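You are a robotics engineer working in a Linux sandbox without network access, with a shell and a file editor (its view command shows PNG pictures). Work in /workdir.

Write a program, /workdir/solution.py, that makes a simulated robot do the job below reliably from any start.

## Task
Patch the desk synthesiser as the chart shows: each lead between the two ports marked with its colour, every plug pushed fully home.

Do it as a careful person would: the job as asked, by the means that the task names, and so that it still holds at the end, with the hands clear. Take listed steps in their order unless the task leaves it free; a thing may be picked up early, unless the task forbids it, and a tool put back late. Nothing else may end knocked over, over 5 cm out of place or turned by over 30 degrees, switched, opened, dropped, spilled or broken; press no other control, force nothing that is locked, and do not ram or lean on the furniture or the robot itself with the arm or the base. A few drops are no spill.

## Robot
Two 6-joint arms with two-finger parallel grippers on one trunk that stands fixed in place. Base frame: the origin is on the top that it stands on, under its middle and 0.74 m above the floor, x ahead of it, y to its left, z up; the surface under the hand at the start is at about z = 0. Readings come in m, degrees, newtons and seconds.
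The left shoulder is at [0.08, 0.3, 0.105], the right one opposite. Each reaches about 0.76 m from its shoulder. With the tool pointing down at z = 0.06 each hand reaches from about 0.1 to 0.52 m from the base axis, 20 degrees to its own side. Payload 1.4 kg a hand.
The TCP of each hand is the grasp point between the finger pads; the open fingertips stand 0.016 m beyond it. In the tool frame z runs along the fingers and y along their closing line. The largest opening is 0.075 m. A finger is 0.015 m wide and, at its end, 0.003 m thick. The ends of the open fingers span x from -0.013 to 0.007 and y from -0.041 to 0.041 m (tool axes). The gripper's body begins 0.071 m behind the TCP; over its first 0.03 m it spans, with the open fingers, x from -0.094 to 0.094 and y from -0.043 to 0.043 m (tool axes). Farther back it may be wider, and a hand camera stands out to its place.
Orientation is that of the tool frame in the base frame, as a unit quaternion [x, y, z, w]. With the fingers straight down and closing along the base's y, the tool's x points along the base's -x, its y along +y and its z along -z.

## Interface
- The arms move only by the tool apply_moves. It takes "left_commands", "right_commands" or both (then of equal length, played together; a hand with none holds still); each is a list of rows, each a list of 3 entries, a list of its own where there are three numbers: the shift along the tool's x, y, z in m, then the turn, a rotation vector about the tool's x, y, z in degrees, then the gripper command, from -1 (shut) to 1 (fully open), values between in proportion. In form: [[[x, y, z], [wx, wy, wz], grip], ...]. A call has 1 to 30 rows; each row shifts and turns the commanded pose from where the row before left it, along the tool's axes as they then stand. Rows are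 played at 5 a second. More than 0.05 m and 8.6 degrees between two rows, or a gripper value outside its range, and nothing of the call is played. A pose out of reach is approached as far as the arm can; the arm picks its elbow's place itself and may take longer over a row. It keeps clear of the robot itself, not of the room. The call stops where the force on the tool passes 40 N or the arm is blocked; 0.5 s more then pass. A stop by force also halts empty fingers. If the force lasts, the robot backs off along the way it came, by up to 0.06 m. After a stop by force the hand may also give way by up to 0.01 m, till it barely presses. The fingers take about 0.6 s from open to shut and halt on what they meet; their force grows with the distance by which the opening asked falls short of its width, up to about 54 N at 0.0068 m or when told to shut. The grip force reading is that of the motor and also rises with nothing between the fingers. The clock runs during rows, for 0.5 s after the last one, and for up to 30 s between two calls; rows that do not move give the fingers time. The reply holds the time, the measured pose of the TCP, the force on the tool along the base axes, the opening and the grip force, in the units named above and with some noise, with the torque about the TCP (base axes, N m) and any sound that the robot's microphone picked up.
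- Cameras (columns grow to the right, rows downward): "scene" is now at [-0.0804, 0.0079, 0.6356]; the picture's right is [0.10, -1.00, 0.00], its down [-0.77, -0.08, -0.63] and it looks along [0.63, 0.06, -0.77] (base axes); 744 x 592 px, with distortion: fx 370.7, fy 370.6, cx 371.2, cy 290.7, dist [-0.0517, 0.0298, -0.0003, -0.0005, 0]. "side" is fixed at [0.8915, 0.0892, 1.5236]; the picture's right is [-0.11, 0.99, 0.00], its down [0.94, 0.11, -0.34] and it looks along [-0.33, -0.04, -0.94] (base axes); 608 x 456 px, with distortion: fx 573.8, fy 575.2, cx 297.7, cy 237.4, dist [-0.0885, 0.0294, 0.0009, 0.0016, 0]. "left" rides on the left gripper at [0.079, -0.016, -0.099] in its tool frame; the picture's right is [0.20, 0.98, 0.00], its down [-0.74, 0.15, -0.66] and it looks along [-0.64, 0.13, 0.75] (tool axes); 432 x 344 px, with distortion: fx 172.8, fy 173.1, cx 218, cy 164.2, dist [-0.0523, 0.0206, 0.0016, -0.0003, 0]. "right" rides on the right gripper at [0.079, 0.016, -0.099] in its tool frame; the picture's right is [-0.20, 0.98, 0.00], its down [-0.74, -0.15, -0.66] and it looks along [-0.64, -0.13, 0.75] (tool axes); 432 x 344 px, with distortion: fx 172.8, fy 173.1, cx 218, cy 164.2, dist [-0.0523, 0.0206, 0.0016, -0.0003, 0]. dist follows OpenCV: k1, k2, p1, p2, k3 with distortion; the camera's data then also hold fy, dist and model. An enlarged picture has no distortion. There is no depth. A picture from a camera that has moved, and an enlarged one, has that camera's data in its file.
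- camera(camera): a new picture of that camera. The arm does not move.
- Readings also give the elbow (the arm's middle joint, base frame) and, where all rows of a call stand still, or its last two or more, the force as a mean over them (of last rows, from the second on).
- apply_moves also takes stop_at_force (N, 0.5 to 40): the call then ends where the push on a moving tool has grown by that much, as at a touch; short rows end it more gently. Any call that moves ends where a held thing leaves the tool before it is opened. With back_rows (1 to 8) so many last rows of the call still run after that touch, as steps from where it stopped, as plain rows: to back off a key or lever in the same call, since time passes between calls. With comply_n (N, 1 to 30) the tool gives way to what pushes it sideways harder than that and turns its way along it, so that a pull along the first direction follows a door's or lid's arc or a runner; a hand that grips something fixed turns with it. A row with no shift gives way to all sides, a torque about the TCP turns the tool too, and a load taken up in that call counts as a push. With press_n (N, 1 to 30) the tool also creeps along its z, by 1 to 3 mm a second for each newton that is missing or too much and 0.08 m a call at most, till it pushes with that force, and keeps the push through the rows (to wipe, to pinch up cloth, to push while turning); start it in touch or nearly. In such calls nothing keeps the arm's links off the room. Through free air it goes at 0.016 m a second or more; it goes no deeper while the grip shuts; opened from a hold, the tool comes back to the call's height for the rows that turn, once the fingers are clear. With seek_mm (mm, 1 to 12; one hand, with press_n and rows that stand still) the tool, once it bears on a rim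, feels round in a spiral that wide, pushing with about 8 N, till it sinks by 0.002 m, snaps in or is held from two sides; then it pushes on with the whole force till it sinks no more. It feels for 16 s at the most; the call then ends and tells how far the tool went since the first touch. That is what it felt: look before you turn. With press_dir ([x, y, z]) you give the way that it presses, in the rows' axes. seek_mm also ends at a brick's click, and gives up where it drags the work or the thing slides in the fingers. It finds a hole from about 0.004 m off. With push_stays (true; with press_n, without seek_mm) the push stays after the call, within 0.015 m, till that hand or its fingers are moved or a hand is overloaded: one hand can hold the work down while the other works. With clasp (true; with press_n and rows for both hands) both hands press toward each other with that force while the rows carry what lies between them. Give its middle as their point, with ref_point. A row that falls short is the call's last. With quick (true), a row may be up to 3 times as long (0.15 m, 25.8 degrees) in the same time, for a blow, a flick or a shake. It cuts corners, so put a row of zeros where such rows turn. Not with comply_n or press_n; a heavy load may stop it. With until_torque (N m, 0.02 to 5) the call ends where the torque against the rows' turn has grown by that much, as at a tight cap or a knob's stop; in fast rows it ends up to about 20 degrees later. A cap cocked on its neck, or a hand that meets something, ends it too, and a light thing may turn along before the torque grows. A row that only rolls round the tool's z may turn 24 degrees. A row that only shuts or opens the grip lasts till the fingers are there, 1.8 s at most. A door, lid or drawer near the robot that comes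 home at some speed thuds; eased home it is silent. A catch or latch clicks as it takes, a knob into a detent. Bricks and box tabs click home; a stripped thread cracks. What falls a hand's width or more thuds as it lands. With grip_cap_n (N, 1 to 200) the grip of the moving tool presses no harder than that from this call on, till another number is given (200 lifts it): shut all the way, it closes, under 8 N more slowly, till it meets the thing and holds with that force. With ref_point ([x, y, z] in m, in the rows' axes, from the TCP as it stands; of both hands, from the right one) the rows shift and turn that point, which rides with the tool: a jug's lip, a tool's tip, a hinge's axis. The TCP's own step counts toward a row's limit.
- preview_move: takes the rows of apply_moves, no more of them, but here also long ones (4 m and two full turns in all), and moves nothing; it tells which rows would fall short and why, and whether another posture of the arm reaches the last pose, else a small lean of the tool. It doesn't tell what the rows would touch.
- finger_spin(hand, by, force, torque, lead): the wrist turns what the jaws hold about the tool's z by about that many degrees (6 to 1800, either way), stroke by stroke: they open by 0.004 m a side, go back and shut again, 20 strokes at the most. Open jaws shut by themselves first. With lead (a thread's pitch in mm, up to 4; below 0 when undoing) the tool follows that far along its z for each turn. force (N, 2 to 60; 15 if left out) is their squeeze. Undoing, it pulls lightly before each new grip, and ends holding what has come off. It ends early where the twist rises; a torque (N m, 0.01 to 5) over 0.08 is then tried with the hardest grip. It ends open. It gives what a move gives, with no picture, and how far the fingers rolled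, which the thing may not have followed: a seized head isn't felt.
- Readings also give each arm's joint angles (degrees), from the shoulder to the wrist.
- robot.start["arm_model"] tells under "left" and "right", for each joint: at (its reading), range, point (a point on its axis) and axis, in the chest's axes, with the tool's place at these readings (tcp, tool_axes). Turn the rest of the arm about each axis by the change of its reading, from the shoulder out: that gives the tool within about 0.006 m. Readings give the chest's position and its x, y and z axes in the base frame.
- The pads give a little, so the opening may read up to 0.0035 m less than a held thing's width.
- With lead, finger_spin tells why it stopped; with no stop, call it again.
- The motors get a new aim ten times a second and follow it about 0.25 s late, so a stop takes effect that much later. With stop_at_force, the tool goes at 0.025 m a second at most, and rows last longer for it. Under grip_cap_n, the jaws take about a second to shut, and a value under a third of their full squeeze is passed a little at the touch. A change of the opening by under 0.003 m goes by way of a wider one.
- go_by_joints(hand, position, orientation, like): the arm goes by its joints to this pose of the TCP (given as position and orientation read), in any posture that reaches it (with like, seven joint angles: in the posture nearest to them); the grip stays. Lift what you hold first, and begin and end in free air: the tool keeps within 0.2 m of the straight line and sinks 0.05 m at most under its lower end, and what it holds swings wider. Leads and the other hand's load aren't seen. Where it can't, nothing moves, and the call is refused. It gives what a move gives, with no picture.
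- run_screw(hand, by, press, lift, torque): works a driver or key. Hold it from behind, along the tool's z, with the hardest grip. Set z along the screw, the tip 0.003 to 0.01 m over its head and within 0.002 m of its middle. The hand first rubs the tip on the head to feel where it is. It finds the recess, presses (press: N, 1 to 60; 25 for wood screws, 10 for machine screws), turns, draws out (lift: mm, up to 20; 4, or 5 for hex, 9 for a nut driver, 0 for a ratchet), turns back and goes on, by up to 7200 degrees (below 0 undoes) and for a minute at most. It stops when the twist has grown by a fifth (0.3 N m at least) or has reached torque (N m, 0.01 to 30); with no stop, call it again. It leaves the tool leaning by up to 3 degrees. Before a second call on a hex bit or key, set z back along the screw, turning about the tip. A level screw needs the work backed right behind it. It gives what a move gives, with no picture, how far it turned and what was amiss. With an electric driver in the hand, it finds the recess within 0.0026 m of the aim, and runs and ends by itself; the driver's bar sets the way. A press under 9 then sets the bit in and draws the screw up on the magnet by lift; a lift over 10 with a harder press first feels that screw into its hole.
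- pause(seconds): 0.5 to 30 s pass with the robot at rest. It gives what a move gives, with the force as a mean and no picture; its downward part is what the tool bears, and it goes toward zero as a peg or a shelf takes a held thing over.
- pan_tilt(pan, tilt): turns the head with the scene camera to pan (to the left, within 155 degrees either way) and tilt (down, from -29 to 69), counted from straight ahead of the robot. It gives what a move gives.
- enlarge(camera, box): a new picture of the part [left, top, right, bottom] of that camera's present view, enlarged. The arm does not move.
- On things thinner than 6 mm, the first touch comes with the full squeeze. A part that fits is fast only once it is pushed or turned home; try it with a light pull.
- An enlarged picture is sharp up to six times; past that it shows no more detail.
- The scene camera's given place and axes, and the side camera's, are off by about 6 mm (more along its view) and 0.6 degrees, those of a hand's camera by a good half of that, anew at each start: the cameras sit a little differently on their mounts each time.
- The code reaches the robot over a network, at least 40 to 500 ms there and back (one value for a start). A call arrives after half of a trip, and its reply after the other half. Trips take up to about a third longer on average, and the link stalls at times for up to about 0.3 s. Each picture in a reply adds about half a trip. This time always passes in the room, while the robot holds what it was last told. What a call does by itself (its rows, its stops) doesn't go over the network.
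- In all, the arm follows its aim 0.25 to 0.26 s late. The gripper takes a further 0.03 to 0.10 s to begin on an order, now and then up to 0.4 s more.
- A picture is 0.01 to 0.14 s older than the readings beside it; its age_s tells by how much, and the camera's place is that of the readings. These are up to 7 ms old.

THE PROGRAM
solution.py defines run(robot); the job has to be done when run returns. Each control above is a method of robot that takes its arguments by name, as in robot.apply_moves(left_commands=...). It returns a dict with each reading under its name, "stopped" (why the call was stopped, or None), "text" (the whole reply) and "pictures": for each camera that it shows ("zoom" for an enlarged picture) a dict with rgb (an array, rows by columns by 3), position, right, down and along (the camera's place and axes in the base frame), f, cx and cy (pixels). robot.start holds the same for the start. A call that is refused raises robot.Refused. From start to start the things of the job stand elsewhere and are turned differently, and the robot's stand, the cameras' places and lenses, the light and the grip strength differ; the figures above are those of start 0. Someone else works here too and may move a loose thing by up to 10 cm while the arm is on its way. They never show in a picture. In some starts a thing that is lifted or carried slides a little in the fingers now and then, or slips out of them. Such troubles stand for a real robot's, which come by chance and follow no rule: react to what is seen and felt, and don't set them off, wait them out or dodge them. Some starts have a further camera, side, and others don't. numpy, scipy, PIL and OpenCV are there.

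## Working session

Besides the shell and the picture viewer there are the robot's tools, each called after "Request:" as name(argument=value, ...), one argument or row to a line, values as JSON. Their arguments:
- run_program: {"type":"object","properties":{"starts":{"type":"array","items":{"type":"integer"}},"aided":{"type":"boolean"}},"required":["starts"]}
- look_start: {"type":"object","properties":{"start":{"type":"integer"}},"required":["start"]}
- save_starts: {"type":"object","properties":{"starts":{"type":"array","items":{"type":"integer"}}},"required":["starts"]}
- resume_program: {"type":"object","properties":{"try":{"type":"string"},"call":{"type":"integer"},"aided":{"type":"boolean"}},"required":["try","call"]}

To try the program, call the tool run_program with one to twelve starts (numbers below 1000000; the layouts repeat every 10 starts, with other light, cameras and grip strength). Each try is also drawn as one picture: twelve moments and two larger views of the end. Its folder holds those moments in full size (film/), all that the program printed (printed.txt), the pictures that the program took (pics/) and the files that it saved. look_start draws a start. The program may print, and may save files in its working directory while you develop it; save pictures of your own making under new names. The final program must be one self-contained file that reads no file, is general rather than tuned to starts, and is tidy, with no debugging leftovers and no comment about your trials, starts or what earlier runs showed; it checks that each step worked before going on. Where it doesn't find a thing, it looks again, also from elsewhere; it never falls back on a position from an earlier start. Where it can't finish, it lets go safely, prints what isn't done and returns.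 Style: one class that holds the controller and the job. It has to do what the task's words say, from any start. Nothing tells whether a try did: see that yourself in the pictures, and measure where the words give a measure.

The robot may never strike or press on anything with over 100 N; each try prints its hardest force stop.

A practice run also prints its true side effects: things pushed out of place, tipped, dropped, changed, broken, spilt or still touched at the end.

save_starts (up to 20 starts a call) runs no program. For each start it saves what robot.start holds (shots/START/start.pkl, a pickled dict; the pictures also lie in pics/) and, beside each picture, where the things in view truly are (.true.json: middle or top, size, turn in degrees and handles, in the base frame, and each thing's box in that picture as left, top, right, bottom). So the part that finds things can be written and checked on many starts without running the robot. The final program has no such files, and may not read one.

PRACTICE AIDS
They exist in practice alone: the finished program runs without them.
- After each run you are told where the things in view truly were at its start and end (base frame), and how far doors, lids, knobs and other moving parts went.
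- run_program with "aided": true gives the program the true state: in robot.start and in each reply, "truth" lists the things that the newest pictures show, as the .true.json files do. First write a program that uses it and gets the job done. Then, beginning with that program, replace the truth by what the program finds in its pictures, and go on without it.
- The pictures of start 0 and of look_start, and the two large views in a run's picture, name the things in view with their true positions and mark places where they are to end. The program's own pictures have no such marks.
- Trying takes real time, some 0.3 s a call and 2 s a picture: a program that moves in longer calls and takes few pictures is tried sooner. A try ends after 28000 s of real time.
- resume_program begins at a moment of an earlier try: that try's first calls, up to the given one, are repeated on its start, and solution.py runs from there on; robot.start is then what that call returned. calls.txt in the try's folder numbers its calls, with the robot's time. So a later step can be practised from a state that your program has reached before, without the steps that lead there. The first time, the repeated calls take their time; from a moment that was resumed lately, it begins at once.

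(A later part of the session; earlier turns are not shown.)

```bash
cd /workdir && cat src/a_head.py src/b_motion.py
```

```text
"""Patches the desk synthesiser as its chart shows.

The printed ports of the panel are the reference for all cameras and both arms.
One hand takes a plug at a slant and holds it up, and the other catches the plug
that hangs from it, so that no loose end trails over the panel. Each hand stands
its plug upright, steers it into its port by sight and pushes it till it snaps.
A plug that is not held well for its own port is stood in a free one and taken anew.
Lengths are in metres and angles in radians, unless they are marked with DEG.
"""
import contextlib
import itertools
from types import SimpleNamespace

import cv2
import numpy as np
from scipy.interpolate import interp1d
from scipy.ndimage import maximum_filter
from scipy.optimize import least_squares, linear_sum_assignment
from scipy.spatial.distance import cdist
from scipy.spatial.transform import Rotation

DEG = np.pi / 180
X, Y, Z = np.eye(3)
HANDS = {"left": 1, "right": -1}

# Arm: link lengths, the tool seen from the wrist, joint ranges and stiffness (N m).
SHOULDER_OUT, UPPER_ARM, FOREARM, WRIST = 0.02, 0.2641, 0.2522, 0.0739
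TOOL = np.array([0.044, 0, 0.1663])
JOINT_LOW = np.array([-120, -22, 20, -87, -87, -117]) * DEG
JOINT_HIGH = np.array([120, 100, 150, 87, 87, 117]) * DEG
STIFFNESS = np.array([80, 80, 80, 10, 10, 10])
GIVE = 0.0003  # how far the fingers yield to each newton beyond what the readings tell

# Synthesiser, in a frame at its middle port: five columns of three ports.
PANEL_Z, MAT_Z = 0.055, 0.009
PORTS = np.array([[0.048 * row, 0.058 * col, 0] for col in range(-2, 3) for row in range(-1, 2)])
KNOBS = PORTS[1::3] + [-0.104, 0, 0]

# Chart, in the plane of its sheet: a dot for each port, then the dots of the legend.
SHEET_AXES = np.array([[0.5, 0, 0.866], [0, 1, 0], [-0.866, 0, 0.5]])
SHEET_DOTS = np.array([[-0.2 + 0.0432 * row, -0.177 + 0.0522 * col, 0]
                       for col in range(5) for row in range(3)]
                      + [[-0.2525 + 0.042 * row, 0.075, 0] for row in range(6)])

# Plug: its point is the shoulder between body and shaft, its axis runs to the tip.
SHAFT, SHAFT_RADIUS, BODY, BODY_RADIUS, TAIL = 0.03, 0.0031, 0.028, 0.007, 0.038
CABLE, SPAN = 0.3, 0.265  # a cable's length, and how far apart its ends may be without straining it
DROP, TRAIL = 0.338, 0.07  # a plug hangs this far below and behind its mate, held level
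ALOFT = 0.15  # a tip this high above the panel clears the loops of finished leads
PINCH = np.array([-0.001, 0, 0.0105])  # where the fingers hold the middle of a plug's body
HOOKS = np.array([PINCH, [0, 0, -0.09], [0.085, 0, -0.106]])  # fingers, gripper and camera, which may catch a cable
STEADY = 0.016  # this deep in a port, a plug stands by itself
MOUTH = 0.0014  # a tip this far from a hole's middle still slides in
BODY_SIDES, SHAFT_SIDES, SHOULDER, TIP = slice(0, 16), slice(16, 30), slice(34, 38), slice(42, 49)  # of its outline

# Angles between the fingers and a held plug, positive with its tip on the camera's side.
SLANTS = np.array([33, 40, 46, 50, 53, 56, 65, 75, 90, 105, 120, -60, -75, -90, -105, -120]) * DEG
STANDS = (SLANTS > 0) & (SLANTS < 60 * DEG)  # those at which it can be stood in a port
HEADINGS = np.arange(-180, 180, 5) * DEG

# Lead colours: hue and its spread in degrees, and the least saturation.
COLOURS = {"red": (3, 11, 0.42), "orange": (24, 10, 0.55), "yellow": (50, 13, 0.42),
           "green": (122, 35, 0.22), "blue": (219, 20, 0.33), "white": None}


class Setback(Exception):
    """A step did not work; the job looks again and may try it anew."""


def norm(v):
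    return np.linalg.norm(v, axis=-1)


def dot(a, b):
    return (a * b).sum(-1)


def unit(v):
    return v / np.maximum(norm(v), 1e-12)[..., None]


def ramp(x, low, high):
    return np.clip((x - low) / (high - low), 0, 1)


def turn(axis, angle):
    """Rotation matrices about one axis, for any array of angles."""
    cross = np.cross(np.eye(3), axis)
    angle = np.asarray(angle)[..., None, None]
    return np.eye(3) + np.sin(angle) * cross + (1 - np.cos(angle)) * (cross @ cross)


def pose(place, axes=np.eye(3)):
    place = np.asarray(place)
    frame = np.zeros(np.broadcast_shapes(place.shape[:-1], axes.shape[:-2]) + (4, 4))
    frame[..., :3, :3], frame[..., :3, 3], frame[..., 3, 3] = axes, place, 1
    return frame


def twist(motion):
    """The pose made of a shift and a rotation vector."""
    return pose(motion[:3], Rotation.from_rotvec(motion[3:]).as_matrix())


def aimed(heading, lean):
    """Tool axes with the fingers leaning from straight down toward a heading, the camera behind them."""
    return turn(Z, heading) @ turn(Y, np.pi - np.asarray(lean))


def shifted(frame, shift):
    return pose(frame[..., :3, 3] + shift, frame[..., :3, :3])


def out_of(frame, points):
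    return points @ frame[:3, :3].T + frame[:3, 3]


def into(frame, points):
    return (points - frame[:3, 3]) @ frame[:3, :3]


def grid(*ranges):
    return np.stack(np.meshgrid(*ranges, indexing="ij"), -1)


def box_distance(points, low, high):
    beyond = np.maximum(low - points, points - high)
    return norm(np.maximum(beyond, 0)) + np.minimum(beyond.max(-1), 0)


def line_distance(points, start, end):
    along = np.clip((points - start) @ (end - start) / dot(end - start, end - start), 0, 1)
    return norm(points - start - along[..., None] * (end - start))


def project(view, points):
    local = into(view.frame, points)
    return local[..., :2] / np.maximum(local[..., 2:], 1e-3) * view.f + view.centre


def sample(view, image, points):
    """The values of an image of this view at points in the room; zero outside it."""
    pixels = project(view, points).reshape(-1, 2).astype(np.float32)
    padded = np.pad(np.clip(pixels, -9, 9999), ((0, -len(pixels) % 256), (0, 0)))
    values = cv2.remap(image, padded.reshape(-1, 256, 2), None, cv2.INTER_LINEAR)
    return values.reshape(len(padded), -1)[:len(pixels)].reshape(points.shape[:-1] + image.shape[2:])


def in_picture(view, points):
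    pixels = project(view, points)
    return ((pixels > 1) & (pixels < np.array(view.rgb.shape[1::-1]) - 2)).all(-1)


class Patcher:
    """The controller of both arms and the patching job."""

    def __init__(self, robot):
        self.robot = robot
        self.reading = robot.start
        self.random = np.random.default_rng(0)
        self.lenses = dict(robot.start["pictures"])
        self.scene_fix = np.eye(4)
        self.synth = self.mat = None
        self.chart = pose([0.265, 0, 0], SHEET_AXES)  # kept clear of, widely, till it has been seen
        self.marks = []
        self.overview = []
        self.plugs = []
        self.wanted = {}
        self.arms = {}
        for hand, side in HANDS.items():
            base = np.array(robot.start["arm_model"][hand]["point"][0]) * [1, 1, 0]
            arm = SimpleNamespace(hand=hand, side=side, base=base + robot.start["chest position"],
                                  grip=1.0, held=None, errors=np.zeros(18), sightings=[])
            arm.command = self.read_pose(arm)
            arm.mount = np.linalg.inv(arm.command) @ self.camera_pose(self.lenses[hand])
            self.arms[hand] = arm

    # Kinematics

    @staticmethod
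    def chain(arm, joints):
        """The tool's pose, and a point and the axis of each joint."""
        swing, shoulder, elbow, bend, wag, roll = np.moveaxis(joints, -1, 0)
        plane = turn(Z, swing)
        points = [arm.base + 0 * plane[..., 0], arm.base + SHOULDER_OUT * plane[..., 0]]
        for length, pitch in zip((UPPER_ARM, FOREARM, WRIST), np.cumsum([shoulder, elbow, bend], 0)):
            link = plane @ turn(Y, pitch)
            points.append(points[-1] + length * link[..., 2])
        tool = link @ turn(X, -wag) @ turn(Z, roll)
        axes = [plane[..., 2]] + [plane[..., 1]] * 3 + [-link[..., 0], tool[..., 2]]
        return pose(points[-1] + tool @ TOOL, tool), np.stack(points + points[-1:], -2), np.stack(axes, -2)

    @staticmethod
    def solve(arm, tool):
        """The joint angles for tool poses; the elbow comes out straight beyond reach."""
        wrist = tool[..., :3, 3] - tool[..., :3, :3] @ TOOL - arm.base
        swing = np.arctan2(wrist[..., 1], wrist[..., 0])
        axes = turn(Z, -swing) @ tool[..., :3, :3]
        pitch = np.arctan2(axes[..., 0, 2], axes[..., 2, 2]) % (2 * np.pi)
        wag = np.arcsin(np.clip(axes[..., 1, 2], -1, 1))
        roll = np.arctan2(axes[..., 1, 0], axes[..., 1, 1])
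        out = norm(wrist[..., :2]) - SHOULDER_OUT - WRIST * np.sin(pitch)
        up = wrist[..., 2] - WRIST * np.cos(pitch)
        fold = (out ** 2 + up ** 2 - UPPER_ARM ** 2 - FOREARM ** 2) / (2 * UPPER_ARM * FOREARM)
        elbow = np.arccos(np.clip(fold, -1, 1))
        shoulder = np.arctan2(out, up) - np.arctan2(FOREARM * np.sin(elbow), UPPER_ARM + FOREARM * np.cos(elbow))
        return np.stack([swing, shoulder, elbow, pitch - shoulder - elbow, wag, roll], -1)

    def joint_errors(self, arm, joints, errors):
        """How far the joints truly are from their readings: offsets, and sag under the hand."""
        tool, points, axes = self.chain(arm, joints)
        weight = (tool @ [-0.035, 0, -0.1, 1])[..., None, :3]
        lever = dot(np.cross(weight - points, -Z), axes)
        return errors[:6] + lever * np.r_[0, errors[6:9], 0, 0]

    def true_pose(self, arm, joints, errors=None):
        errors = arm.errors if errors is None else errors
        return shifted(self.chain(arm, joints + self.joint_errors(arm, joints, errors))[0], errors[9:12])

    def joints_for(self, arm, tool):
        """The joint readings at which the tool truly has these poses."""
        joints = self.solve(arm, shifted(tool, -arm.errors[9:12]))
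        return joints - self.joint_errors(arm, joints - arm.errors[:6], arm.errors)

    def joints_near(self, arm, tool):
        """Joint readings for a pose as near to this one as reach, joint ranges and the chart allow."""
        def harm(joints):
            return np.maximum(self.brush(arm, joints), 0.0025)

        leans = np.arange(0, 60, 2) * DEG
        aims = pose(tool[:3, 3], turn(unit(np.cross(tool[:3, 3] - arm.base, Z)), leans) @ tool[:3, :3])
        joints = self.joints_for(arm, aims)
        strained = (joints[:, 2] < JOINT_LOW[2] + 6 * DEG) | (joints[:, 3] > JOINT_HIGH[3])
        aim = aims[np.argmin(leans + 10 * strained + 100 * harm(joints))]
        for _ in range(4):
            joints = np.clip(self.joints_for(arm, aim), JOINT_LOW, JOINT_HIGH)
            aim = shifted(aim, (tool - self.true_pose(arm, joints))[:3, 3] * (joints[2] > JOINT_LOW[2]))
        swung = joints + np.arange(12)[:, None] * [arm.side * DEG, 0, 0, 0, 0, 0]
        return swung[harm(swung).argmin()]

    def read_pose(self, arm):
        axes = Rotation.from_quat(self.reading[arm.hand + "_orientation"]).as_matrix()
        return pose(self.reading[arm.hand + "_position"], axes)

    def joints(self, arm):
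        """The joints as read, less the play by which the first one trails its motor."""
        joints = self.solve(arm, self.read_pose(arm))
        joints[0] -= 0.16 * DEG * np.tanh((self.solve(arm, arm.command)[0] - joints[0]) / (0.1 * DEG))
        return joints

    def tool(self, arm):
        return self.true_pose(arm, self.joints(arm))

    def opening(self, arm):
        return self.reading[arm.hand + "_gripper_width"]

    def other(self, arm):
        return next(each for each in self.arms.values() if each is not arm)

    def holder(self, plug):
        return next((arm for arm in self.arms.values() if arm.held is plug), None)

    # Motion

    def play(self, arm, path, step=0.042, swing=7.8 * DEG, eased=False):
        """Sends the arm along straight pieces between sets of joint angles; eased, nothing is set swinging."""
        def hops(joints):
            poses = np.r_[[arm.command], self.chain(arm, joints)[0]]
            changes = np.linalg.inv(poses[:-1]) @ poses[1:]
            return changes[:, :3, 3], Rotation.from_matrix(changes[:, :3, :3]).as_rotvec()

        corners = np.array([self.solve(arm, arm.command), *path])
        fine = interp1d(np.linspace(0, 1, len(corners)), corners, axis=0)(np.linspace(0, 1, 20 * len(path) + 1))
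        shifts, turns = hops(fine[1:])
        need = np.cumsum(np.r_[0, np.maximum(norm(shifts) / step, norm(turns) / swing) + 1e-6])
        shares = np.linspace(0, 1, int(max(2 * need[-1], 24) if eased else need[-1]) + 2)[1:]
        shares -= eased * np.sin(2 * np.pi * shares) / (2 * np.pi)
        shifts, turns = hops(interp1d(need / need[-1], fine, axis=0)(np.clip(shares, 0, 1)))
        rows = [[shift, vector, arm.grip] for shift, vector in zip(shifts.tolist(), (turns / DEG).tolist())]
        arm.command = self.chain(arm, corners[-1])[0]
        for first in range(0, len(rows), 30):
            self.send(arm, rows[first:first + 30])

    def send(self, arm, rows):
        """Plays rows. An arm that falls short is told anew to be where it is; only a port may hold it back."""
        self.reading = self.robot.apply_moves(**{arm.hand + "_commands": rows})
        self.overview = []
        stopped = self.reading["stopped"]
        if stopped or "out of reach" in self.reading["text"]:
            arm.command = self.read_pose(arm)
            with contextlib.suppress(self.robot.Refused):
                self.robot.go_by_joints(hand=arm.hand, like=self.reading[arm.hand + "_joint angles"],
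                                        position=self.reading[arm.hand + "_position"],
                                        orientation=self.reading[arm.hand + "_orientation"])
            if not (stopped and arm.held and arm.held.port is not None):
                raise Setback(f"the {arm.hand} arm fell short: {stopped or 'out of reach'}")
        for each in self.arms.values():
            if each.held and self.opening(each) < 0.009:
                raise Setback(f"the {each.held.colour} plug has slipped from the {each.hand} hand")

    def set_fingers(self, arm, opening):
        arm.grip = float(2 * opening / 0.075 - 1)
        self.send(arm, [[[0, 0, 0], [0, 0, 0], arm.grip]] * 2)

    def steer(self, arm, now, goal, give=1.0):
        """One step that moves the command by what the tool lacks, never far past where it is."""
        lack = Rotation.from_matrix(goal[:3, :3] @ now[:3, :3].T).as_rotvec()
        axes = Rotation.from_rotvec(lack).as_matrix() @ arm.command[:3, :3]
        wish = self.solve(arm, pose(arm.command[:3, 3] + goal[:3, 3] - now[:3, 3], axes))
        there, lead = self.joints_for(arm, goal), give * np.array([1.2, 1.5, 1.8, 2.5, 2.5, 2]) * DEG
        self.play(arm, [np.clip(wish, there - lead, there + lead)], 0.008, 3 * DEG)

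    def settle(self, arm, goal, tolerance, tries=6):
        for _ in range(tries):
            if norm(self.tool(arm)[:3, 3] - goal[:3, 3]) < tolerance:
                break
            self.steer(arm, self.tool(arm), goal)
        return norm(self.tool(arm)[:3, 3] - goal[:3, 3])

    def glide(self, arm, goal, step=0.012):
        """Moves the tool along a straight line."""
        start = self.tool(arm)
        change = Rotation.from_matrix(start[:3, :3].T @ goal[:3, :3]).as_rotvec()
        shares = np.linspace(0, 1, 6)[1:, None]
        poses = pose(start[:3, 3] + shares * (goal - start)[:3, 3],
                     start[:3, :3] @ Rotation.from_rotvec(shares * change).as_matrix())
        self.play(arm, [self.joints_near(arm, each) for each in poses], step, 6 * DEG)

    def travel(self, arm, goal):
        """Moves to a set of joint angles by a short way that keeps clear of things."""
        start = self.joints(arm)
        shares = (1 - np.cos(np.linspace(0, np.pi, 31))) / 2
        bends = np.sin(np.pi * shares[:, None] * [1, 2, 3]) / [1, 1.5, 3]
        line = start + shares[:, None] * (goal - start)
        ends = self.clearance(arm, line[[0, -1]], self.opening(arm), arm.held)
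        room = np.minimum(0.022 if arm.held else 0.035, np.minimum(ends[0] + 0.12 * shares, ends[1] + 0.12 * shares[::-1]) - 0.002)
        best, spread = np.zeros((1, 3, 6)), np.array([5, 7, 9, 12, 12, 12]) * DEG
        for _ in range(8):
            paths = np.clip(line + bends @ best, JOINT_LOW, JOINT_HIGH)
            tools = self.true_pose(arm, paths)
            lack = np.maximum(room - self.clearance(arm, paths, self.opening(arm), arm.held), 0)
            span = self.span(arm, tools)
            strain = np.maximum(span - max(SPAN, span[0, 0], span[0, -1]), 0)
            trouble = (lack * (1 + lack / 0.01) + 3 * self.brush(arm, paths) + strain + self.tangle(tools)).sum(1)
            length = (norm(np.diff(tools[..., :3, 3], axis=1)) + 0.05 * norm(np.diff(paths, axis=1))).sum(1)
            order = np.argsort(10 * trouble + length)
            if len(best) == 1 and trouble[0] < 0.003:
                break
            keep = best[order[:4]]
            best = np.r_[keep, keep[self.random.integers(len(keep), size=36)] + self.random.normal(size=(36, 3, 6)) * spread]
            spread = spread * 0.72
        self.play(arm, paths[order[0], 1:], 0.022 if arm.held else 0.04)

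    def reach(self, arm, goal, opening):
        """Brings an empty hand to a set of joint angles, with the other arm out of the way unless it holds a plug."""
        if not self.other(arm).held:
            self.rest(self.other(arm))
        arm.grip = float(2 * opening / 0.075 - 1)
        self.travel(arm, goal)

    def rest(self, arm):
        """Draws the arm back to its own side, out of the head camera's way."""
        joints = np.array([0, -12, 82, 70, 0, 0]) * DEG
        if abs(self.joints(arm) - joints).max() > 4 * DEG:
            self.travel(arm, joints)

    # Keeping clear

    @staticmethod
    def hand_balls(arm, opening, laden):
        """Balls (x, y, z, radius) that fill the fingers, the gripper, its camera and a held plug."""
        balls = [(0.085, -0.017 * arm.side, -0.106, 0.02), (-0.044, 0, -0.12, 0.034), (-0.044, 0, -0.166, 0.04)]
        balls += [(x, -0.2 * x * arm.side, -0.108, 0.008) for x in (0.01, 0.03, 0.05)]
        balls += [(x, y, -0.08, 0.021) for x in (-0.075, -0.044, -0.013) for y in (-0.026, 0.026)]
        for back in (0.002, 0.009, 0.02, 0.035, 0.055):
            radius = 0.0015 + 0.14 * back
            for x in np.linspace(0.007 - radius, 1.5 * radius - 0.006 - 1.1 * back, 2 + int(back / 0.02)):
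                balls += [(x, side * (opening / 2 + radius), 0.016 - back, radius) for side in (-1, 1)]
        if laden:
            balls += [(*arm.grasp.point + t * arm.grasp.axis, 0.005) for t in (0, 0.013, 0.026)]
        return np.array(balls)

    def clearance(self, arm, joints, opening, skip=None, working=False):
        """The least gap between the hand and other things; working fingers may come nearer to the ground."""
        tools, balls = self.true_pose(arm, joints), self.hand_balls(arm, opening, arm.held and not working)
        points = (balls[:, :3] @ np.swapaxes(tools[..., :3, :3], -1, -2) + tools[..., None, :3, 3]).astype("f4")
        local = into(self.synth, points)
        gaps = np.minimum(points[..., 2], box_distance(into(self.mat, points), [-0.18, -0.405, -1], [0.163, 0.405, -0.046]))
        gaps = np.minimum(gaps, box_distance(local, [-0.128, -0.15, -1], [0.08, 0.15, 0]))
        if working:
            gaps = gaps + 0.008 * ramp(balls[:, 2], -0.07, -0.01)
        else:
            other = self.other(arm)
            links = self.chain(other, self.joints(other))[1]
            gaps = np.minimum(gaps, np.minimum(line_distance(points, *links[2:4]), line_distance(points, *links[3:5])) - 0.06)
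            bulk = self.hand_balls(other, self.opening(other), other.held)
            apart = cdist(points.reshape(-1, 3), out_of(self.tool(other), bulk[:, :3])) - bulk[:, 3]
            gaps = np.minimum(gaps, apart.min(1).reshape(gaps.shape) - 0.01)
        mirrored = np.where(Y, abs(local), local)
        gaps = np.minimum(gaps, box_distance(mirrored, [-0.132, 0.15, -1], [0.084, 0.162, 0.004]))
        gaps = np.minimum(gaps, box_distance(mirrored, [-0.114, -1, -1], [-0.094, 0.126, 0.017]))
        gaps = np.minimum(gaps, self.chart_distance(points) - (0 if self.wanted else 0.035))
        gaps = np.minimum(gaps, norm(points[..., :2] - arm.base[:2]) - 0.12)
        for plug in self.plugs:
            if plug is not skip and plug.point is not None and not self.holder(plug):
                gaps = np.minimum(gaps, line_distance(points, plug.point + 0.023 * plug.axis,
                                                      plug.point - TAIL * plug.axis) - BODY_RADIUS)
        return (gaps - balls[:, 3]).min(-1)

    def chart_distance(self, points):
        return box_distance(into(self.chart, points), [-0.307, -0.21, -0.004], [0, 0.21, 0])

    def brush(self, arm, joints):
        """How far the upper arm or the forearm, which are deeper than wide, would reach into the chart."""
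        links = self.chain(arm, joints + arm.errors[:6])[1] + (arm.errors + self.other(arm).errors)[9:12] / 2
        shares, depth = np.linspace(0, 1, 14)[:, None], 0.014 * unit(links[..., 1:2, :] - links[..., :1, :])
        points = np.concatenate([links[..., i:i + 1, :] * (1 - shares) + links[..., i + 1:i + 2, :] * shares + side * depth
                                 for i, side in ((1, 1), (1, -1), (2, -1))], -2)
        radii = np.tile(0.029 + 0.08 * (shares[:, 0] - 0.45) ** 2, 3)
        return np.maximum(radii - self.chart_distance(points), 0).max(-1)

    def loops(self, skip=None):
        """The two ends of each cable that stands in the panel."""
        return [np.array([plug.point, plug.mate.point]) + TAIL * Z for plug in self.plugs[::2]
                if None not in (plug.port, plug.mate.port) and not (skip and plug.colour == skip.colour)]

    def tangle(self, tools, skip=None):
        """How deep the hand would reach into the room that the loops on the panel may take up."""
        hooks = HOOKS @ np.swapaxes(tools[..., :3, :3], -1, -2) + tools[..., None, :3, 3]
        return sum(np.maximum(CABLE + 0.06 - norm(hooks[..., None, :] - ends).sum(-1), 0) @ [0.15, 0.1, 0.25]
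                   for ends in self.loops(skip))

    def span(self, arm, tools):
        """How far the held plug's tail would be from that of its mate, if that one is held or plugged in."""
        def tails(arm, tools):
            return (tools @ np.append(arm.grasp.point - (TAIL + 0.015) * arm.grasp.axis, 1))[..., :3]

        other = self.other(arm)
        if arm.held and other.held:
            return norm(tails(arm, tools) - tails(other, self.tool(other)))
        if arm.held and arm.held.mate.port is not None:
            return norm(tails(arm, tools) - arm.held.mate.point - (TAIL + 0.015) * Z)
        return np.zeros(tools.shape[:-2])
```

```bash
cd /workdir && cat src/e_plan.py src/g_hand.py
```

```text
    # Choosing postures

    @staticmethod
    def grasp_pose(point, axis, slant, approach):
        """The tool pose that holds a plug from the approach direction, its axis slant off the fingers."""
        sin, cos = np.sin(slant)[..., None], np.cos(slant)[..., None]
        x, z = sin * axis - cos * np.sign(sin) * approach, cos * axis + abs(sin) * approach
        axes = np.stack([x, np.cross(z, x), z], -1)
        return pose(point - axis * BODY / 2 - axes @ PINCH, axes)

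    @staticmethod
    def approaches(axis, angles):
        """Directions square to a plug: round a standing one, or to either side of straight down."""
        first = X if axis[2] < -0.9 else -Z
        return turn(-axis, angles) @ unit(first - (first @ axis) * axis)

    @staticmethod
    def slant(arm):
        return np.arctan2(arm.grasp.axis[0], arm.grasp.axis[2])

    def heading(self, arm):
        return np.arctan2(-self.tool(arm)[0, 1], self.tool(arm)[1, 1])

    def upright(self, arm, tip, heading):
        """The tool pose that stands the held plug upright with its tip at a place."""
        grasp = arm.grasp
        axes = aimed(heading, self.slant(arm)) @ turn(unit(np.cross(grasp.axis, Y)), -grasp.axis[1])
        return pose(tip - axes @ (grasp.point + SHAFT * grasp.axis), axes)

    def awkwardness(self, arm, tools, skip):
        """A cost of tool poses for nearness to joint limits and to things; infinite if impossible."""
        joints = self.joints_for(arm, tools)
        raised = self.joints_for(arm, shifted(tools, 0.045 * Z))
        margin = np.minimum(np.minimum(joints, raised) - JOINT_LOW, JOINT_HIGH - np.maximum(joints, raised))
        margin = (margin * [1, 1, 0.4, 1, 1, 1]).min(-1)
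        cost = np.full(margin.shape, np.inf)
        able = margin > 3 * DEG
        gap = self.clearance(arm, joints[able], 0.026, skip, working=True)
        brush = np.maximum(self.brush(arm, joints[able]), self.brush(arm, raised[able]))
        cost[able] = (2 * ramp(margin[able], 14 * DEG, 3 * DEG) ** 2 + 3 * ramp(gap, 0.014, 0.003) ** 2 + 1000 * brush
                      + 8 * self.tangle(tools[able], skip) + np.where((gap < 0.003) | (brush > 0.002), np.inf, 0))
        return cost

    def pick_options(self, arm, plug):
        """For each slant, the cost and the approach angle of the best way to take the plug."""
        standing = plug.axis[2] < -0.9
        reach = 180 if standing else 20 + 100 * plug.axis[2] ** 2
        angles = np.linspace(-reach, reach, 73 if standing else 11) * DEG
        tools = self.grasp_pose(plug.point, plug.axis, SLANTS[:, None], self.approaches(plug.axis, angles))
        cost = self.awkwardness(arm, tools, plug) + 20 * tools[..., 2, 1] ** 2
        return cost.min(1), angles[cost.argmin(1)]

    def entry_cost(self, arm, tools, plug, port):
        """The cost of tool poses with the plug steady in a port, where the head camera has to see past the hand."""
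        sight = unit((self.hole(port) - self.camera_frame("scene")[:3, 3])[:2])
        facing = unit(tools[..., :2, 2])
        cost = (self.awkwardness(arm, tools, plug) + 2 * (facing @ sight) ** 2
                + np.where((facing[..., 1] * arm.side > 0) | (abs(facing @ sight) > 0.78), np.inf, 0))
        if port == plug.goal:
            cost += np.minimum(self.awkwardness(arm, shifted(tools, (STEADY - SHAFT) * Z), plug) / 2, 2.5)
        return cost

    def entry_options(self, arm, plug, port):
        """For each slant, the cost of the best way to start the plug into the port."""
        approaches = self.approaches(-Z, -arm.side * HEADINGS[HEADINGS > 0])
        tools = self.grasp_pose(self.hole(port) + (SHAFT - STEADY) * Z, -Z, SLANTS[STANDS, None], approaches)
        cost = np.full(len(SLANTS), np.inf)
        cost[STANDS] = self.entry_cost(arm, tools, plug, port).min(1) + 1.5 * abs(SLANTS[STANDS] - 40 * DEG)
        return cost

    def heading_costs(self, arm, port):
        """For each heading, the cost of putting the held plug into the port; failed tries count against it."""
        cost = self.entry_cost(arm, self.upright(arm, self.hole(port) - STEADY * Z, HEADINGS), arm.held, port)
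        return cost + sum(2 + 2 * ramp(abs(HEADINGS - heading), 25 * DEG, 0) for tried, heading in arm.grasp.entries if tried == port)

    def onward(self, arm, plug, port):
        """The cost for this arm of taking the plug anew in a port and bringing it to its own one."""
        cost = (self.entry_options(arm, plug, port) + self.entry_options(arm, plug, plug.goal)).min()
        return cost + 3 * norm(PORTS[port] - PORTS[plug.goal]) + (1 if arm.held is plug else 3)

    def spare_ports(self, plug):
        """The free ports within reach of the plug's cable."""
        taken = {each.port for each in self.plugs} | {plug.goal, plug.mate.goal}
        anchors = PORTS[list({plug.mate.goal, plug.mate.port} - {None})]
        return [port for port in range(len(PORTS)) if port not in taken and norm(PORTS[port] - anchors).max() < SPAN]

    def port_for(self, arm):
        """The held plug's own port, or a spare one where it is to be taken anew if this grip does not suit."""
        plug = arm.held
        costs = {port: min(self.onward(each, plug, port) for each in self.arms.values()) for port in self.spare_ports(plug)}
        return min([plug.goal, *costs], key=lambda port: self.heading_costs(arm, port).min() + costs.get(port, 0))

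    def usable(self, arm):
        """Whether the plug can be stood in some port as it is held."""
        ports = [arm.held.goal, *self.spare_ports(arm.held)]
        return (len(arm.grasp.entries) < 3 and 0 < self.slant(arm) < 77 * DEG
                and any(np.isfinite(self.heading_costs(arm, port).min()) for port in ports))

    def allot(self, arm, plug):
        """Gives this arm's plug the port that lies more to its side, and the mate the other one."""
        plug.mate.goal, plug.goal = sorted(self.wanted[plug.colour])[::arm.side]

    def plan(self, plug):
        """The arm, slant and approach that are best for taking the plug and for what comes next."""
        plans = []
        for arm in self.arms.values():
            cost, angles = self.pick_options(arm, plug)
            if plug.mate.port is None:
                self.allot(arm, plug)
                cost += np.minimum(self.entry_options(arm, plug, plug.goal), np.where(STANDS, 4, 12))
            else:
                cost += self.entry_options(arm, plug, plug.goal)
            plans.append(SimpleNamespace(arm=arm, cost=cost.min(), slant=SLANTS[cost.argmin()], angle=angles[cost.argmin()]))
        return min(plans, key=lambda plan: plan.cost)

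    def lead_order(self):
        """Leads between near ports first: their loops fall beyond the other ports. Left before right."""
        def rank(colour):
            first, second = PORTS[self.wanted[colour]]
            return norm(first - second) - 0.01 * (first + second)[1]

        return sorted(self.wanted, key=rank)

    # Handling a plug

    def clench(self, arm, plug, point):
        """Shuts the fingers on the plug, whose point the arm reckons to be at this place."""
        tool = self.tool(arm)
        self.set_fingers(arm, 0)
        if not 0.0105 < self.opening(arm) < 0.015:
            raise Setback(f"the {plug.colour} plug is not between the fingers")
        axis = unit(plug.axis @ tool[:3, :3] * [1, 0, 1])
        arm.held = plug
        arm.grasp = SimpleNamespace(point=into(tool, point) * [1, 0, 1], axis=axis, first_axis=axis,
                                    evidence={}, offers=0, entries=[])

    def take(self, plug):
        """Looks at a lying or standing plug from close by and grips it; returns the plan for it."""
        drift, arm = 0, None
        for _ in range(4):
            plan = self.plan(plug)
            if np.isinf(plan.cost):
                raise Setback(f"a {plug.colour} plug lies where no hand can take it")
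            approach = self.approaches(plug.axis, plan.angle)
            grasp = self.grasp_pose(plug.point + drift + 0.002 * Z * (plug.port is not None), plug.axis, plan.slant, approach)
            back = Z if plug.port is None else -grasp[:3, 2]
            ready = self.joints_for(plan.arm, shifted(grasp, 0.04 * back))
            if arm is plan.arm and abs(ready - self.joints(arm)).max() < 12 * DEG:
                break
            arm = plan.arm
            if plug.point[2] < PANEL_Z - 0.005:
                self.reach(arm, ready, 0.027)
            else:
                self.reach(arm, self.joints_near(arm, shifted(grasp, 0.04 * back + 0.135 * Z)), 0.027)
                self.glide(arm, shifted(grasp, 0.04 * back), 0.02)
            views = self.close_views(arm, plug.point)
            if plug.port is None:
                fit = self.refit(views, plug)
                if fit.score < 0.35:
                    raise Setback(f"a {plug.colour} plug is no longer where it was")
                plug.point, plug.axis, drift = fit.point, fit.axis, fit.drift
            else:
                self.register(views[0])
                drift = out_of(self.camera_frame(arm.hand), into(views[0].frame, plug.point)) - plug.point
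        else:
            raise Setback(f"a {plug.colour} plug does not show clearly")
        self.glide(arm, shifted(grasp, 0.014 * back))
        self.steer(arm, self.tool(arm), shifted(grasp, 0.007 * back))
        if self.settle(arm, grasp, 0.0015, 3) > 0.005 and plug.port is None:
            steeper = plan.slant + 0.1 * np.sin(2 * plan.slant)  # the heel of the hand bears on the desk
            self.settle(arm, self.grasp_pose(plug.point + drift, plug.axis, steeper, approach), 0.002, 2)
        self.clench(arm, plug, plug.point + drift)
        plan.drift = drift
        return plan

    def lift(self, arm):
        """Lifts the held plug off the ground, or draws it out of its port."""
        plug, start = arm.held, self.tool(arm)
        if plug.port is not None:
            depth = PANEL_Z + SHAFT - plug.point[2]
            for force in np.arange(3, 24, 2):
                risen = self.tool(arm)[2, 3] - start[2, 3]
                if risen > depth - 0.002:
                    break
                self.bear(arm, shifted(start, (risen + 0.003) * Z), -force)
            else:
                raise Setback(f"the {plug.colour} plug does not come out of its port")
        plug.port, plug.home = None, False
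        if plug.point[2] > PANEL_Z - 0.005:
            self.rise(arm, self.raised(arm, start, 0.05, self.headroom(plug) + 0.015))
        else:
            self.glide(arm, shifted(start, 0.05 * Z))

    @staticmethod
    def headroom(plug):
        """How high a plug is carried over the panel: lower, if its cable could pull at the synthesiser."""
        return ALOFT if plug.mate.port is None else 0.1

    def rise(self, arm, goal):
        """Goes up to a pose in steps. If that moves the synthesiser, the camera passes over the tautest loop to shed it."""
        loops, height = self.loops(), self.tool(arm)[2, 3]
        while height < goal[2, 3]:
            height = height + 0.035 if loops and height < goal[2, 3] - 0.045 else goal[2, 3]
            self.glide(arm, shifted(goal, (height - goal[2, 3]) * Z), 0.02)
            if loops and self.panel_moved():
                camera = out_of(self.tool(arm), HOOKS[2])
                ends = loops.pop(np.argmin(abs(norm(loops - camera).sum(1) - CABLE)))
                way = (ends.mean(0) - camera) * [1, 1, 0]
                height = max(height - 0.035, 0.15)
                self.glide(arm, shifted(goal, (height - goal[2, 3]) * Z))
                goal = shifted(goal, unit(way) * min(norm(way) + 0.04, 0.15))
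                self.glide(arm, shifted(goal, (height - goal[2, 3]) * Z))
                self.panel_moved()

    def raised(self, arm, tool, least, most):
        """The tool pose moved up by as much, between least and most, as the held lead allows."""
        tools = shifted(tool, np.linspace(most, least, 12)[:, None] * Z)
        return tools[np.argmax(np.r_[self.span(arm, tools[:-1]) < SPAN, True])]

    def levelled(self, arm, spot, pitch=82 * DEG, droop=10 * DEG):
        """Joint angles that hold the plug about level, its tail turned inward and its cable over a spot."""
        heading = np.arctan2(*(spot - arm.base)[1::-1]) + arm.side * 5 * DEG
        axes = turn(Z, heading) @ turn(Y, pitch) @ turn(Z, arm.side * (np.sign(self.slant(arm)) * 90 * DEG + droop))
        return self.joints_near(arm, pose(spot + TRAIL * (axes @ arm.grasp.axis) * [1, 1, 0] - axes @ arm.grasp.point, axes))

    def hang(self, arm, spot):
        """Holds the plug up so that its mate hangs at a spot above the panel.

        The hand rolls only while it points down, or the cable would wind round the fingers.
        """
        now, goal = self.joints(arm), self.levelled(arm, spot + DROP * Z)
        if self.tool(arm)[2, 3] < 0.35:
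            stoop = np.r_[now[0], np.array([2, 70, 80, 0]) * DEG]
            tall = np.r_[now[0], np.array([-6, 36, 52]) * DEG, goal[4:]]
            self.play(arm, [np.r_[stoop, now[5]], np.r_[stoop, goal[5]], tall], 0.025)
        if abs(goal - self.joints(arm)).max() > 4 * DEG:
            self.play(arm, [goal], eased=True)

    def hand_over(self, giver, taker, spot):
        """Of two hands that hold a lead, one lets go, so that its plug hangs from the other at the spot."""
        aside = spot + [0.01, 0.185 * giver.side, 0.16]
        self.play(giver, [self.levelled(giver, aside, 100 * DEG, -20 * DEG)], 0.025)
        self.play(taker, [self.levelled(taker, spot + DROP * Z)], 0.025)
        self.play(giver, [self.levelled(giver, spot + 0.045 * Z, 108 * DEG, -20 * DEG)], 0.02)
        self.set_fingers(giver, 0.06)
        giver.held = None
        self.glide(giver, shifted(self.tool(giver), [-0.03, 0.08 * giver.side, -0.02]), 0.006)

    def catch(self, arm, plug, spot):
        """Grips the plug that hangs near the spot; the hand lies flatter if it pushes the cable away.

        A plug whose tip is kinked toward the hand is gripped higher up, to leave room for the camera later.
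        """
        def pinch():
            return self.middle(plug) - 0.012 * max(arm.side * plug.axis[1], 0) * plug.axis

        def grasp(back):
            return self.grasp_pose(pinch() + [0, back * arm.side, -BODY / 2], -Z, np.array(lean), -arm.side * Y)

        lean = 58 * DEG
        for shift in ([0, 0, 0.03], [-0.04, 0, 0.06], [0.04, 0, 0.04], [-0.02, 0, 0.1]):
            plug.point, plug.axis = spot, -Z
            self.reach(arm, self.joints_near(arm, shifted(grasp(0.13), shift)), 0.07)
            self.reading = self.robot.pause(seconds=4)
            if self.seek_hanging(self.close_views(arm, spot + 0.02 * Z, 0.13), plug, spot):
                break
        else:
            raise Setback(f"the hanging {plug.colour} plug does not show")
        arm.grip = 0.2
        self.glide(arm, grasp(0.045), 0.015)
        for step in range(14):
            before, fit = plug.point, self.spot_hanging(self.close_views(arm, plug.point, 0.055), plug)
            if fit:
                plug.point, plug.axis = fit.point + fit.drift * [1, 0, 1], fit.axis
            if fit and norm((plug.point - before) * [0.5, 1, 0]) < 0.004 + 0.0003 * step:
                across, ahead, up = (pinch() - out_of(self.tool(arm), PINCH)) * [1, -arm.side, 1]
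                if abs(across) < 0.011 and -0.005 < ahead < 0.0015 + 0.0002 * step and abs(up) < 0.004:
                    return self.clench(arm, plug, plug.point)
                if ahead > 0.025:
                    lean = 58 * DEG + np.interp(-arm.side * plug.axis[1], [-0.35, 0, 0.4], [-0.2, 0, 0.4])
                    self.glide(arm, grasp(0.002), 0.007)
                elif ahead > 0.001:
                    lean += min(DEG + ahead / 0.13, 4 * DEG)
                self.settle(arm, grasp(-0.0015), 0.001, 2)
            else:
                self.reading = self.robot.pause(seconds=self.random.uniform(2, 3))
        self.glide(arm, grasp(0.1))
        raise Setback(f"the hanging {plug.colour} plug does not keep still")

    def hover(self, arm, tip):
        """Holds the plug upright over a place, above the finished leads, from the hand's own side."""
        headings = -arm.side * np.arange(30, 121, 10) * DEG
        tools = self.upright(arm, np.append(tip[:2], PANEL_Z + ALOFT), headings)
        joints = np.array([self.joints_near(arm, tool) for tool in tools])
        cost = norm(np.swapaxes(self.true_pose(arm, joints) - tools, 1, 2)) @ [1, 1, 1, 50] + 2 * np.cos(headings) ** 2
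        self.play(arm, [joints[cost.argmin()]], 0.025)

    def sight_held(self, arm, hole=None):
        """Measures how the plug sits in the fingers; returns where the arm would reckon a hole near it to be."""
        grasp, middle = arm.grasp, out_of(self.tool(arm), PINCH)
        views = self.close_views(arm, [middle, self.tip(arm) if hole is None else hole], 0.045)
        exact = hole is not None and self.register(views[0]) >= 4
        fix = views[0].frame @ np.linalg.inv(self.camera_frame(arm.hand))
        tool = fix @ self.tool(arm)
        point, axis = self.likeliest_hold(arm, tool, views, exact)
        across, depth = tool[:3, 1], np.cross(tool[:3, 1], axis)
        ties = ([(station, across, across @ tool[:3, 3], 0.001) for station in (0, -BODY)]
                + [(station, depth, depth @ point, 0.0005) for station in (0, SHAFT)])
        fit = self.edge_fit(views[:1 + exact], arm.held.colour, point, axis, ties, reach=0.0008)
        grasp.point, grasp.axis = into(tool, fit.point + fit.drift), fit.axis @ tool[:3, :3]
        return None if hole is None else into(fix, hole + fit.drift)

    def likeliest_hold(self, arm, tool, views, exact):
        """The pose of the held plug that these views and, less so, the earlier ones speak for most."""
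        grasp = arm.grasp
        along, aside, lean = np.moveaxis(grid(np.arange(-10, 11) / 1000, np.arange(-18, 19) / 1000, np.arange(-21, 22, 3) * DEG), -1, 0)
        axes = unit(turn(Y, lean) @ grasp.first_axis + grasp.axis * Y)
        points = (PINCH + grasp.point * Y + (along[..., None] + (BODY + SHAFT) / 2) * grasp.first_axis
                  + aside[..., None] * np.cross(Y, grasp.first_axis) - SHAFT / 2 * axes)
        slid = norm(points - BODY / 2 * axes - PINCH)
        able = slid < 0.011
        doubt = 0.1 * (slid[able] / 0.008) ** 2 + 0.1 * (lean[able] / 0.2) ** 2
        points, axes = out_of(tool, points[able]), axes[able] @ tool[:3, :3].T
        shaft = out_of(tool, grasp.point + np.linspace(0.003, 0.02, 5)[:, None] * grasp.axis)
        for view in views:
            scores = np.zeros(able.shape)
            scores[able] = self.held_scores(view, arm.held.colour, points, axes)
            if view.camera == "scene" and not exact:
                scores = maximum_filter(scores, (7, 7, 1))
            share = 1 - self.hidden(view, shaft).mean()
            grasp.evidence[view.camera] = grasp.evidence.get(view.camera, 0) * (1 - 0.55 * share) + share * scores
        best = np.argmax(sum(grasp.evidence.values())[able] - doubt)
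        return points[best], axes[best]

    def tip(self, arm):
        return out_of(self.tool(arm), arm.grasp.point + SHAFT * arm.grasp.axis)

    def enter(self, arm, port):
        """Steers the held plug's tip into the port; returns the hole as the arm reckons it.

        The hole may lie a little off where it is seen; each miss lowers the odds of the offsets near it.
        """
        plug, cost = arm.held, self.heading_costs(arm, port)
        heading = HEADINGS[cost.argmin()]
        arm.grasp.entries.append((port, heading))
        if np.isinf(cost.min()):
            raise Setback(f"the {plug.colour} plug sits too askew in the fingers")
        height = max(self.headroom(plug), min(self.tip(arm)[2] - PANEL_Z, ALOFT))
        self.glide(arm, self.raised(arm, self.upright(arm, self.hole(port), heading), 0.045, height), 0.02)
        self.panel_moved()
        self.glide(arm, self.upright(arm, self.hole(port) + 0.019 * Z, heading))
        hole = self.sight_held(arm, self.hole(port))
        offsets = 0.0003 * grid(np.arange(-12, 13), np.arange(-12, 13), [0]).reshape(-1, 3)
        odds = np.exp(-(norm(offsets) / 0.0017) ** 2)
        for attempt in range(10):
            if attempt == 6 or plug.pushes > 1:
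                self.stir(arm, hole, heading)
                plug.pushes = 0
            if attempt % 2 == 0:
                if self.settle(arm, self.upright(arm, hole + 0.008 * Z, heading), 0.003, 3) > 0.012:
                    raise Setback(f"the {plug.colour} plug is held back from its port")
                hole = self.sight_held(arm, self.hole(port))
            aim = hole + offsets[np.argmax(np.exp(-(cdist(offsets, offsets) / MOUTH) ** 2) @ odds)]
            if self.dip(arm, aim, heading):
                plug.port, plug.point, plug.axis = port, self.hole(port) + (SHAFT - 0.006) * Z, -Z
                return aim
            odds *= 1 - 0.8 * np.exp(-(norm((hole + offsets - self.tip(arm))[:, :2]) / MOUTH) ** 2)
            self.bear(arm, self.upright(arm, hole + 0.004 * Z, heading), -1.5)
        raise Setback(f"the {plug.colour} plug does not go into its port")

    def stir(self, arm, hole, heading):
        """Sweeps the tip round the hole in widening circles, to push away a cable that lies there."""
        self.settle(arm, self.upright(arm, hole + 0.002 * Z, heading), 0.002, 3)
        angles = np.linspace(0, 6 * np.pi, 37)
        tips = hole + turn(Z, angles)[..., 0] * np.minimum(0.002 * angles, 0.026)[:, None]
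        self.play(arm, self.joints_for(arm, self.upright(arm, tips + 0.002 * Z, heading)), 0.006)
        self.glide(arm, self.upright(arm, hole + 0.012 * Z, heading))

    def dip(self, arm, hole, heading):
        """Brings the tip just over the hole and lowers it; says whether it has sunk in."""
        for height in (0.005, 0.003, 0.002, 0.002, 0.002, 0.002, 0.002):
            miss = self.tip(arm) - hole
            if norm(miss[:2]) < 0.001 and miss[2] < 0.0035:
                break
            self.steer(arm, self.tool(arm), self.upright(arm, hole + height * Z, heading))
        for depth in (0.001, 0.004, 0.008, 0.008):
            self.steer(arm, self.tool(arm), self.upright(arm, hole - depth * Z, heading))
            miss = self.tip(arm) - hole
            if miss[2] < -0.0055:
                return True
            if norm(miss[:2]) > 0.0022 and miss[2] > -0.002:
                break
        return False

    def bear(self, arm, goal, force):
        """Aims the soft joints so far past a pose that the plug presses down there with a force."""
        joints = self.joints_for(arm, goal)
        tool, points, axes = self.chain(arm, joints + arm.errors[:6])
        torques = dot(np.cross(out_of(tool, arm.grasp.point) - points, -force * Z), axes)
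        self.play(arm, [np.clip(joints + torques / STIFFNESS, JOINT_LOW, JOINT_HIGH + 2 * DEG)], 0.021, 5 * DEG)

    def push(self, arm, hole):
        """Pushes the entered plug on: in its own port till it snaps home, if the hand has room, else till it is steady."""
        def depth(force=0):
            return hole[2] - self.tip(arm)[2] - GIVE * force

        plug, heading = arm.held, self.heading(arm)
        depths = np.linspace(STEADY, SHAFT if plug.port == plug.goal else 0.02, 8)
        joints = self.joints_for(arm, self.upright(arm, hole - depths[:, None] * Z, heading))
        deepest = depths[np.argmax(np.r_[self.clearance(arm, joints, 0.014, plug, working=True)[1:] < 0.002, True])]
        for force in (1, 2, 3.5, 5, 7, 9, 11, 13, 15, 17, 19, 21):
            self.bear(arm, self.upright(arm, hole - min(depth() + 0.002, deepest) * Z, heading), force)
            plug.home = plug.port == plug.goal and "snap" in self.reading["text"]
            if plug.home or depth(force) + 0.003 > deepest < SHAFT or force > 10 and depth(force) < 0.006:
                break
        for more in (2, 4) if plug.home else ():
            self.bear(arm, self.upright(arm, hole - SHAFT * Z, heading), force + more)
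        self.bear(arm, self.tool(arm), 0)
        plug.point = self.hole(plug.port) + (0 if plug.home else max(SHAFT - depth(), 0)) * Z
        if depth() < 0.008 and not plug.home:
            plug.port = None
            raise Setback(f"the {plug.colour} plug has only met the rim of its port")

    def regrip(self, arm, hole):
        """Takes the plug anew as it stands, at a slant that suits its own port; says whether this hand has one."""
        plug = arm.held
        point = hole + (plug.point[2] - PANEL_Z) * Z
        tools = self.grasp_pose(point + 0.002 * Z, -Z, SLANTS, turn(Z, self.heading(arm)) @ X)
        cost = self.awkwardness(arm, tools, plug)
        if plug.port == plug.goal:
            cost += self.awkwardness(arm, shifted(tools, hole - point), plug) + 1.5 * abs(SLANTS - 40 * DEG)
        elif self.onward(arm, plug, plug.port) < self.onward(self.other(arm), plug, plug.port):
            cost += self.entry_options(arm, plug, plug.goal)
        else:
            return False
        if np.isinf(cost[STANDS].min()):
            return False
        grasp = tools[STANDS][cost[STANDS].argmin()]
        arm.held = None
        self.set_fingers(arm, 0.022)
        self.glide(arm, grasp)
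        self.settle(arm, grasp, 0.0015, 3)
        self.clench(arm, plug, point)
        return True

    def set_down(self, arm):
        """Lowers the held plug as far to the hand's own side as its lead allows, and lets it go."""
        spots = np.linspace(out_of(self.synth, 0.3 * arm.side * Y), self.tip(arm), 30)
        spots[:, 2] = self.ground(spots) + 0.06
        tools = pose(spots, aimed(-arm.side * 70 * DEG, 20 * DEG))
        tool = tools[np.argmax(self.span(arm, tools) < SPAN)]
        self.travel(arm, self.joints_near(arm, self.raised(arm, tool, 0, 0.35)))
        self.glide(arm, tool, 0.02)
        arm.held.point = None
        self.let_go(arm)

    def let_go(self, arm):
        """Opens the fingers, draws them up and back, off the plug and its cable, and rests the arm."""
        arm.held = None
        self.set_fingers(arm, np.clip(self.opening(arm), 0.024, 0.07))
        tool = self.tool(arm)
        if tool[2, 3] < 0.22:
            self.glide(arm, shifted(tool, 0.03 * Z - 0.015 * tool[:3, 2]))
            self.rise(arm, shifted(tool, (0.265 - tool[2, 3]) * Z - 0.015 * tool[:3, 2]))
            self.glide(arm, shifted(self.tool(arm), -0.05 * tool[:3, 2]), 0.02)
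        self.rest(arm)
```

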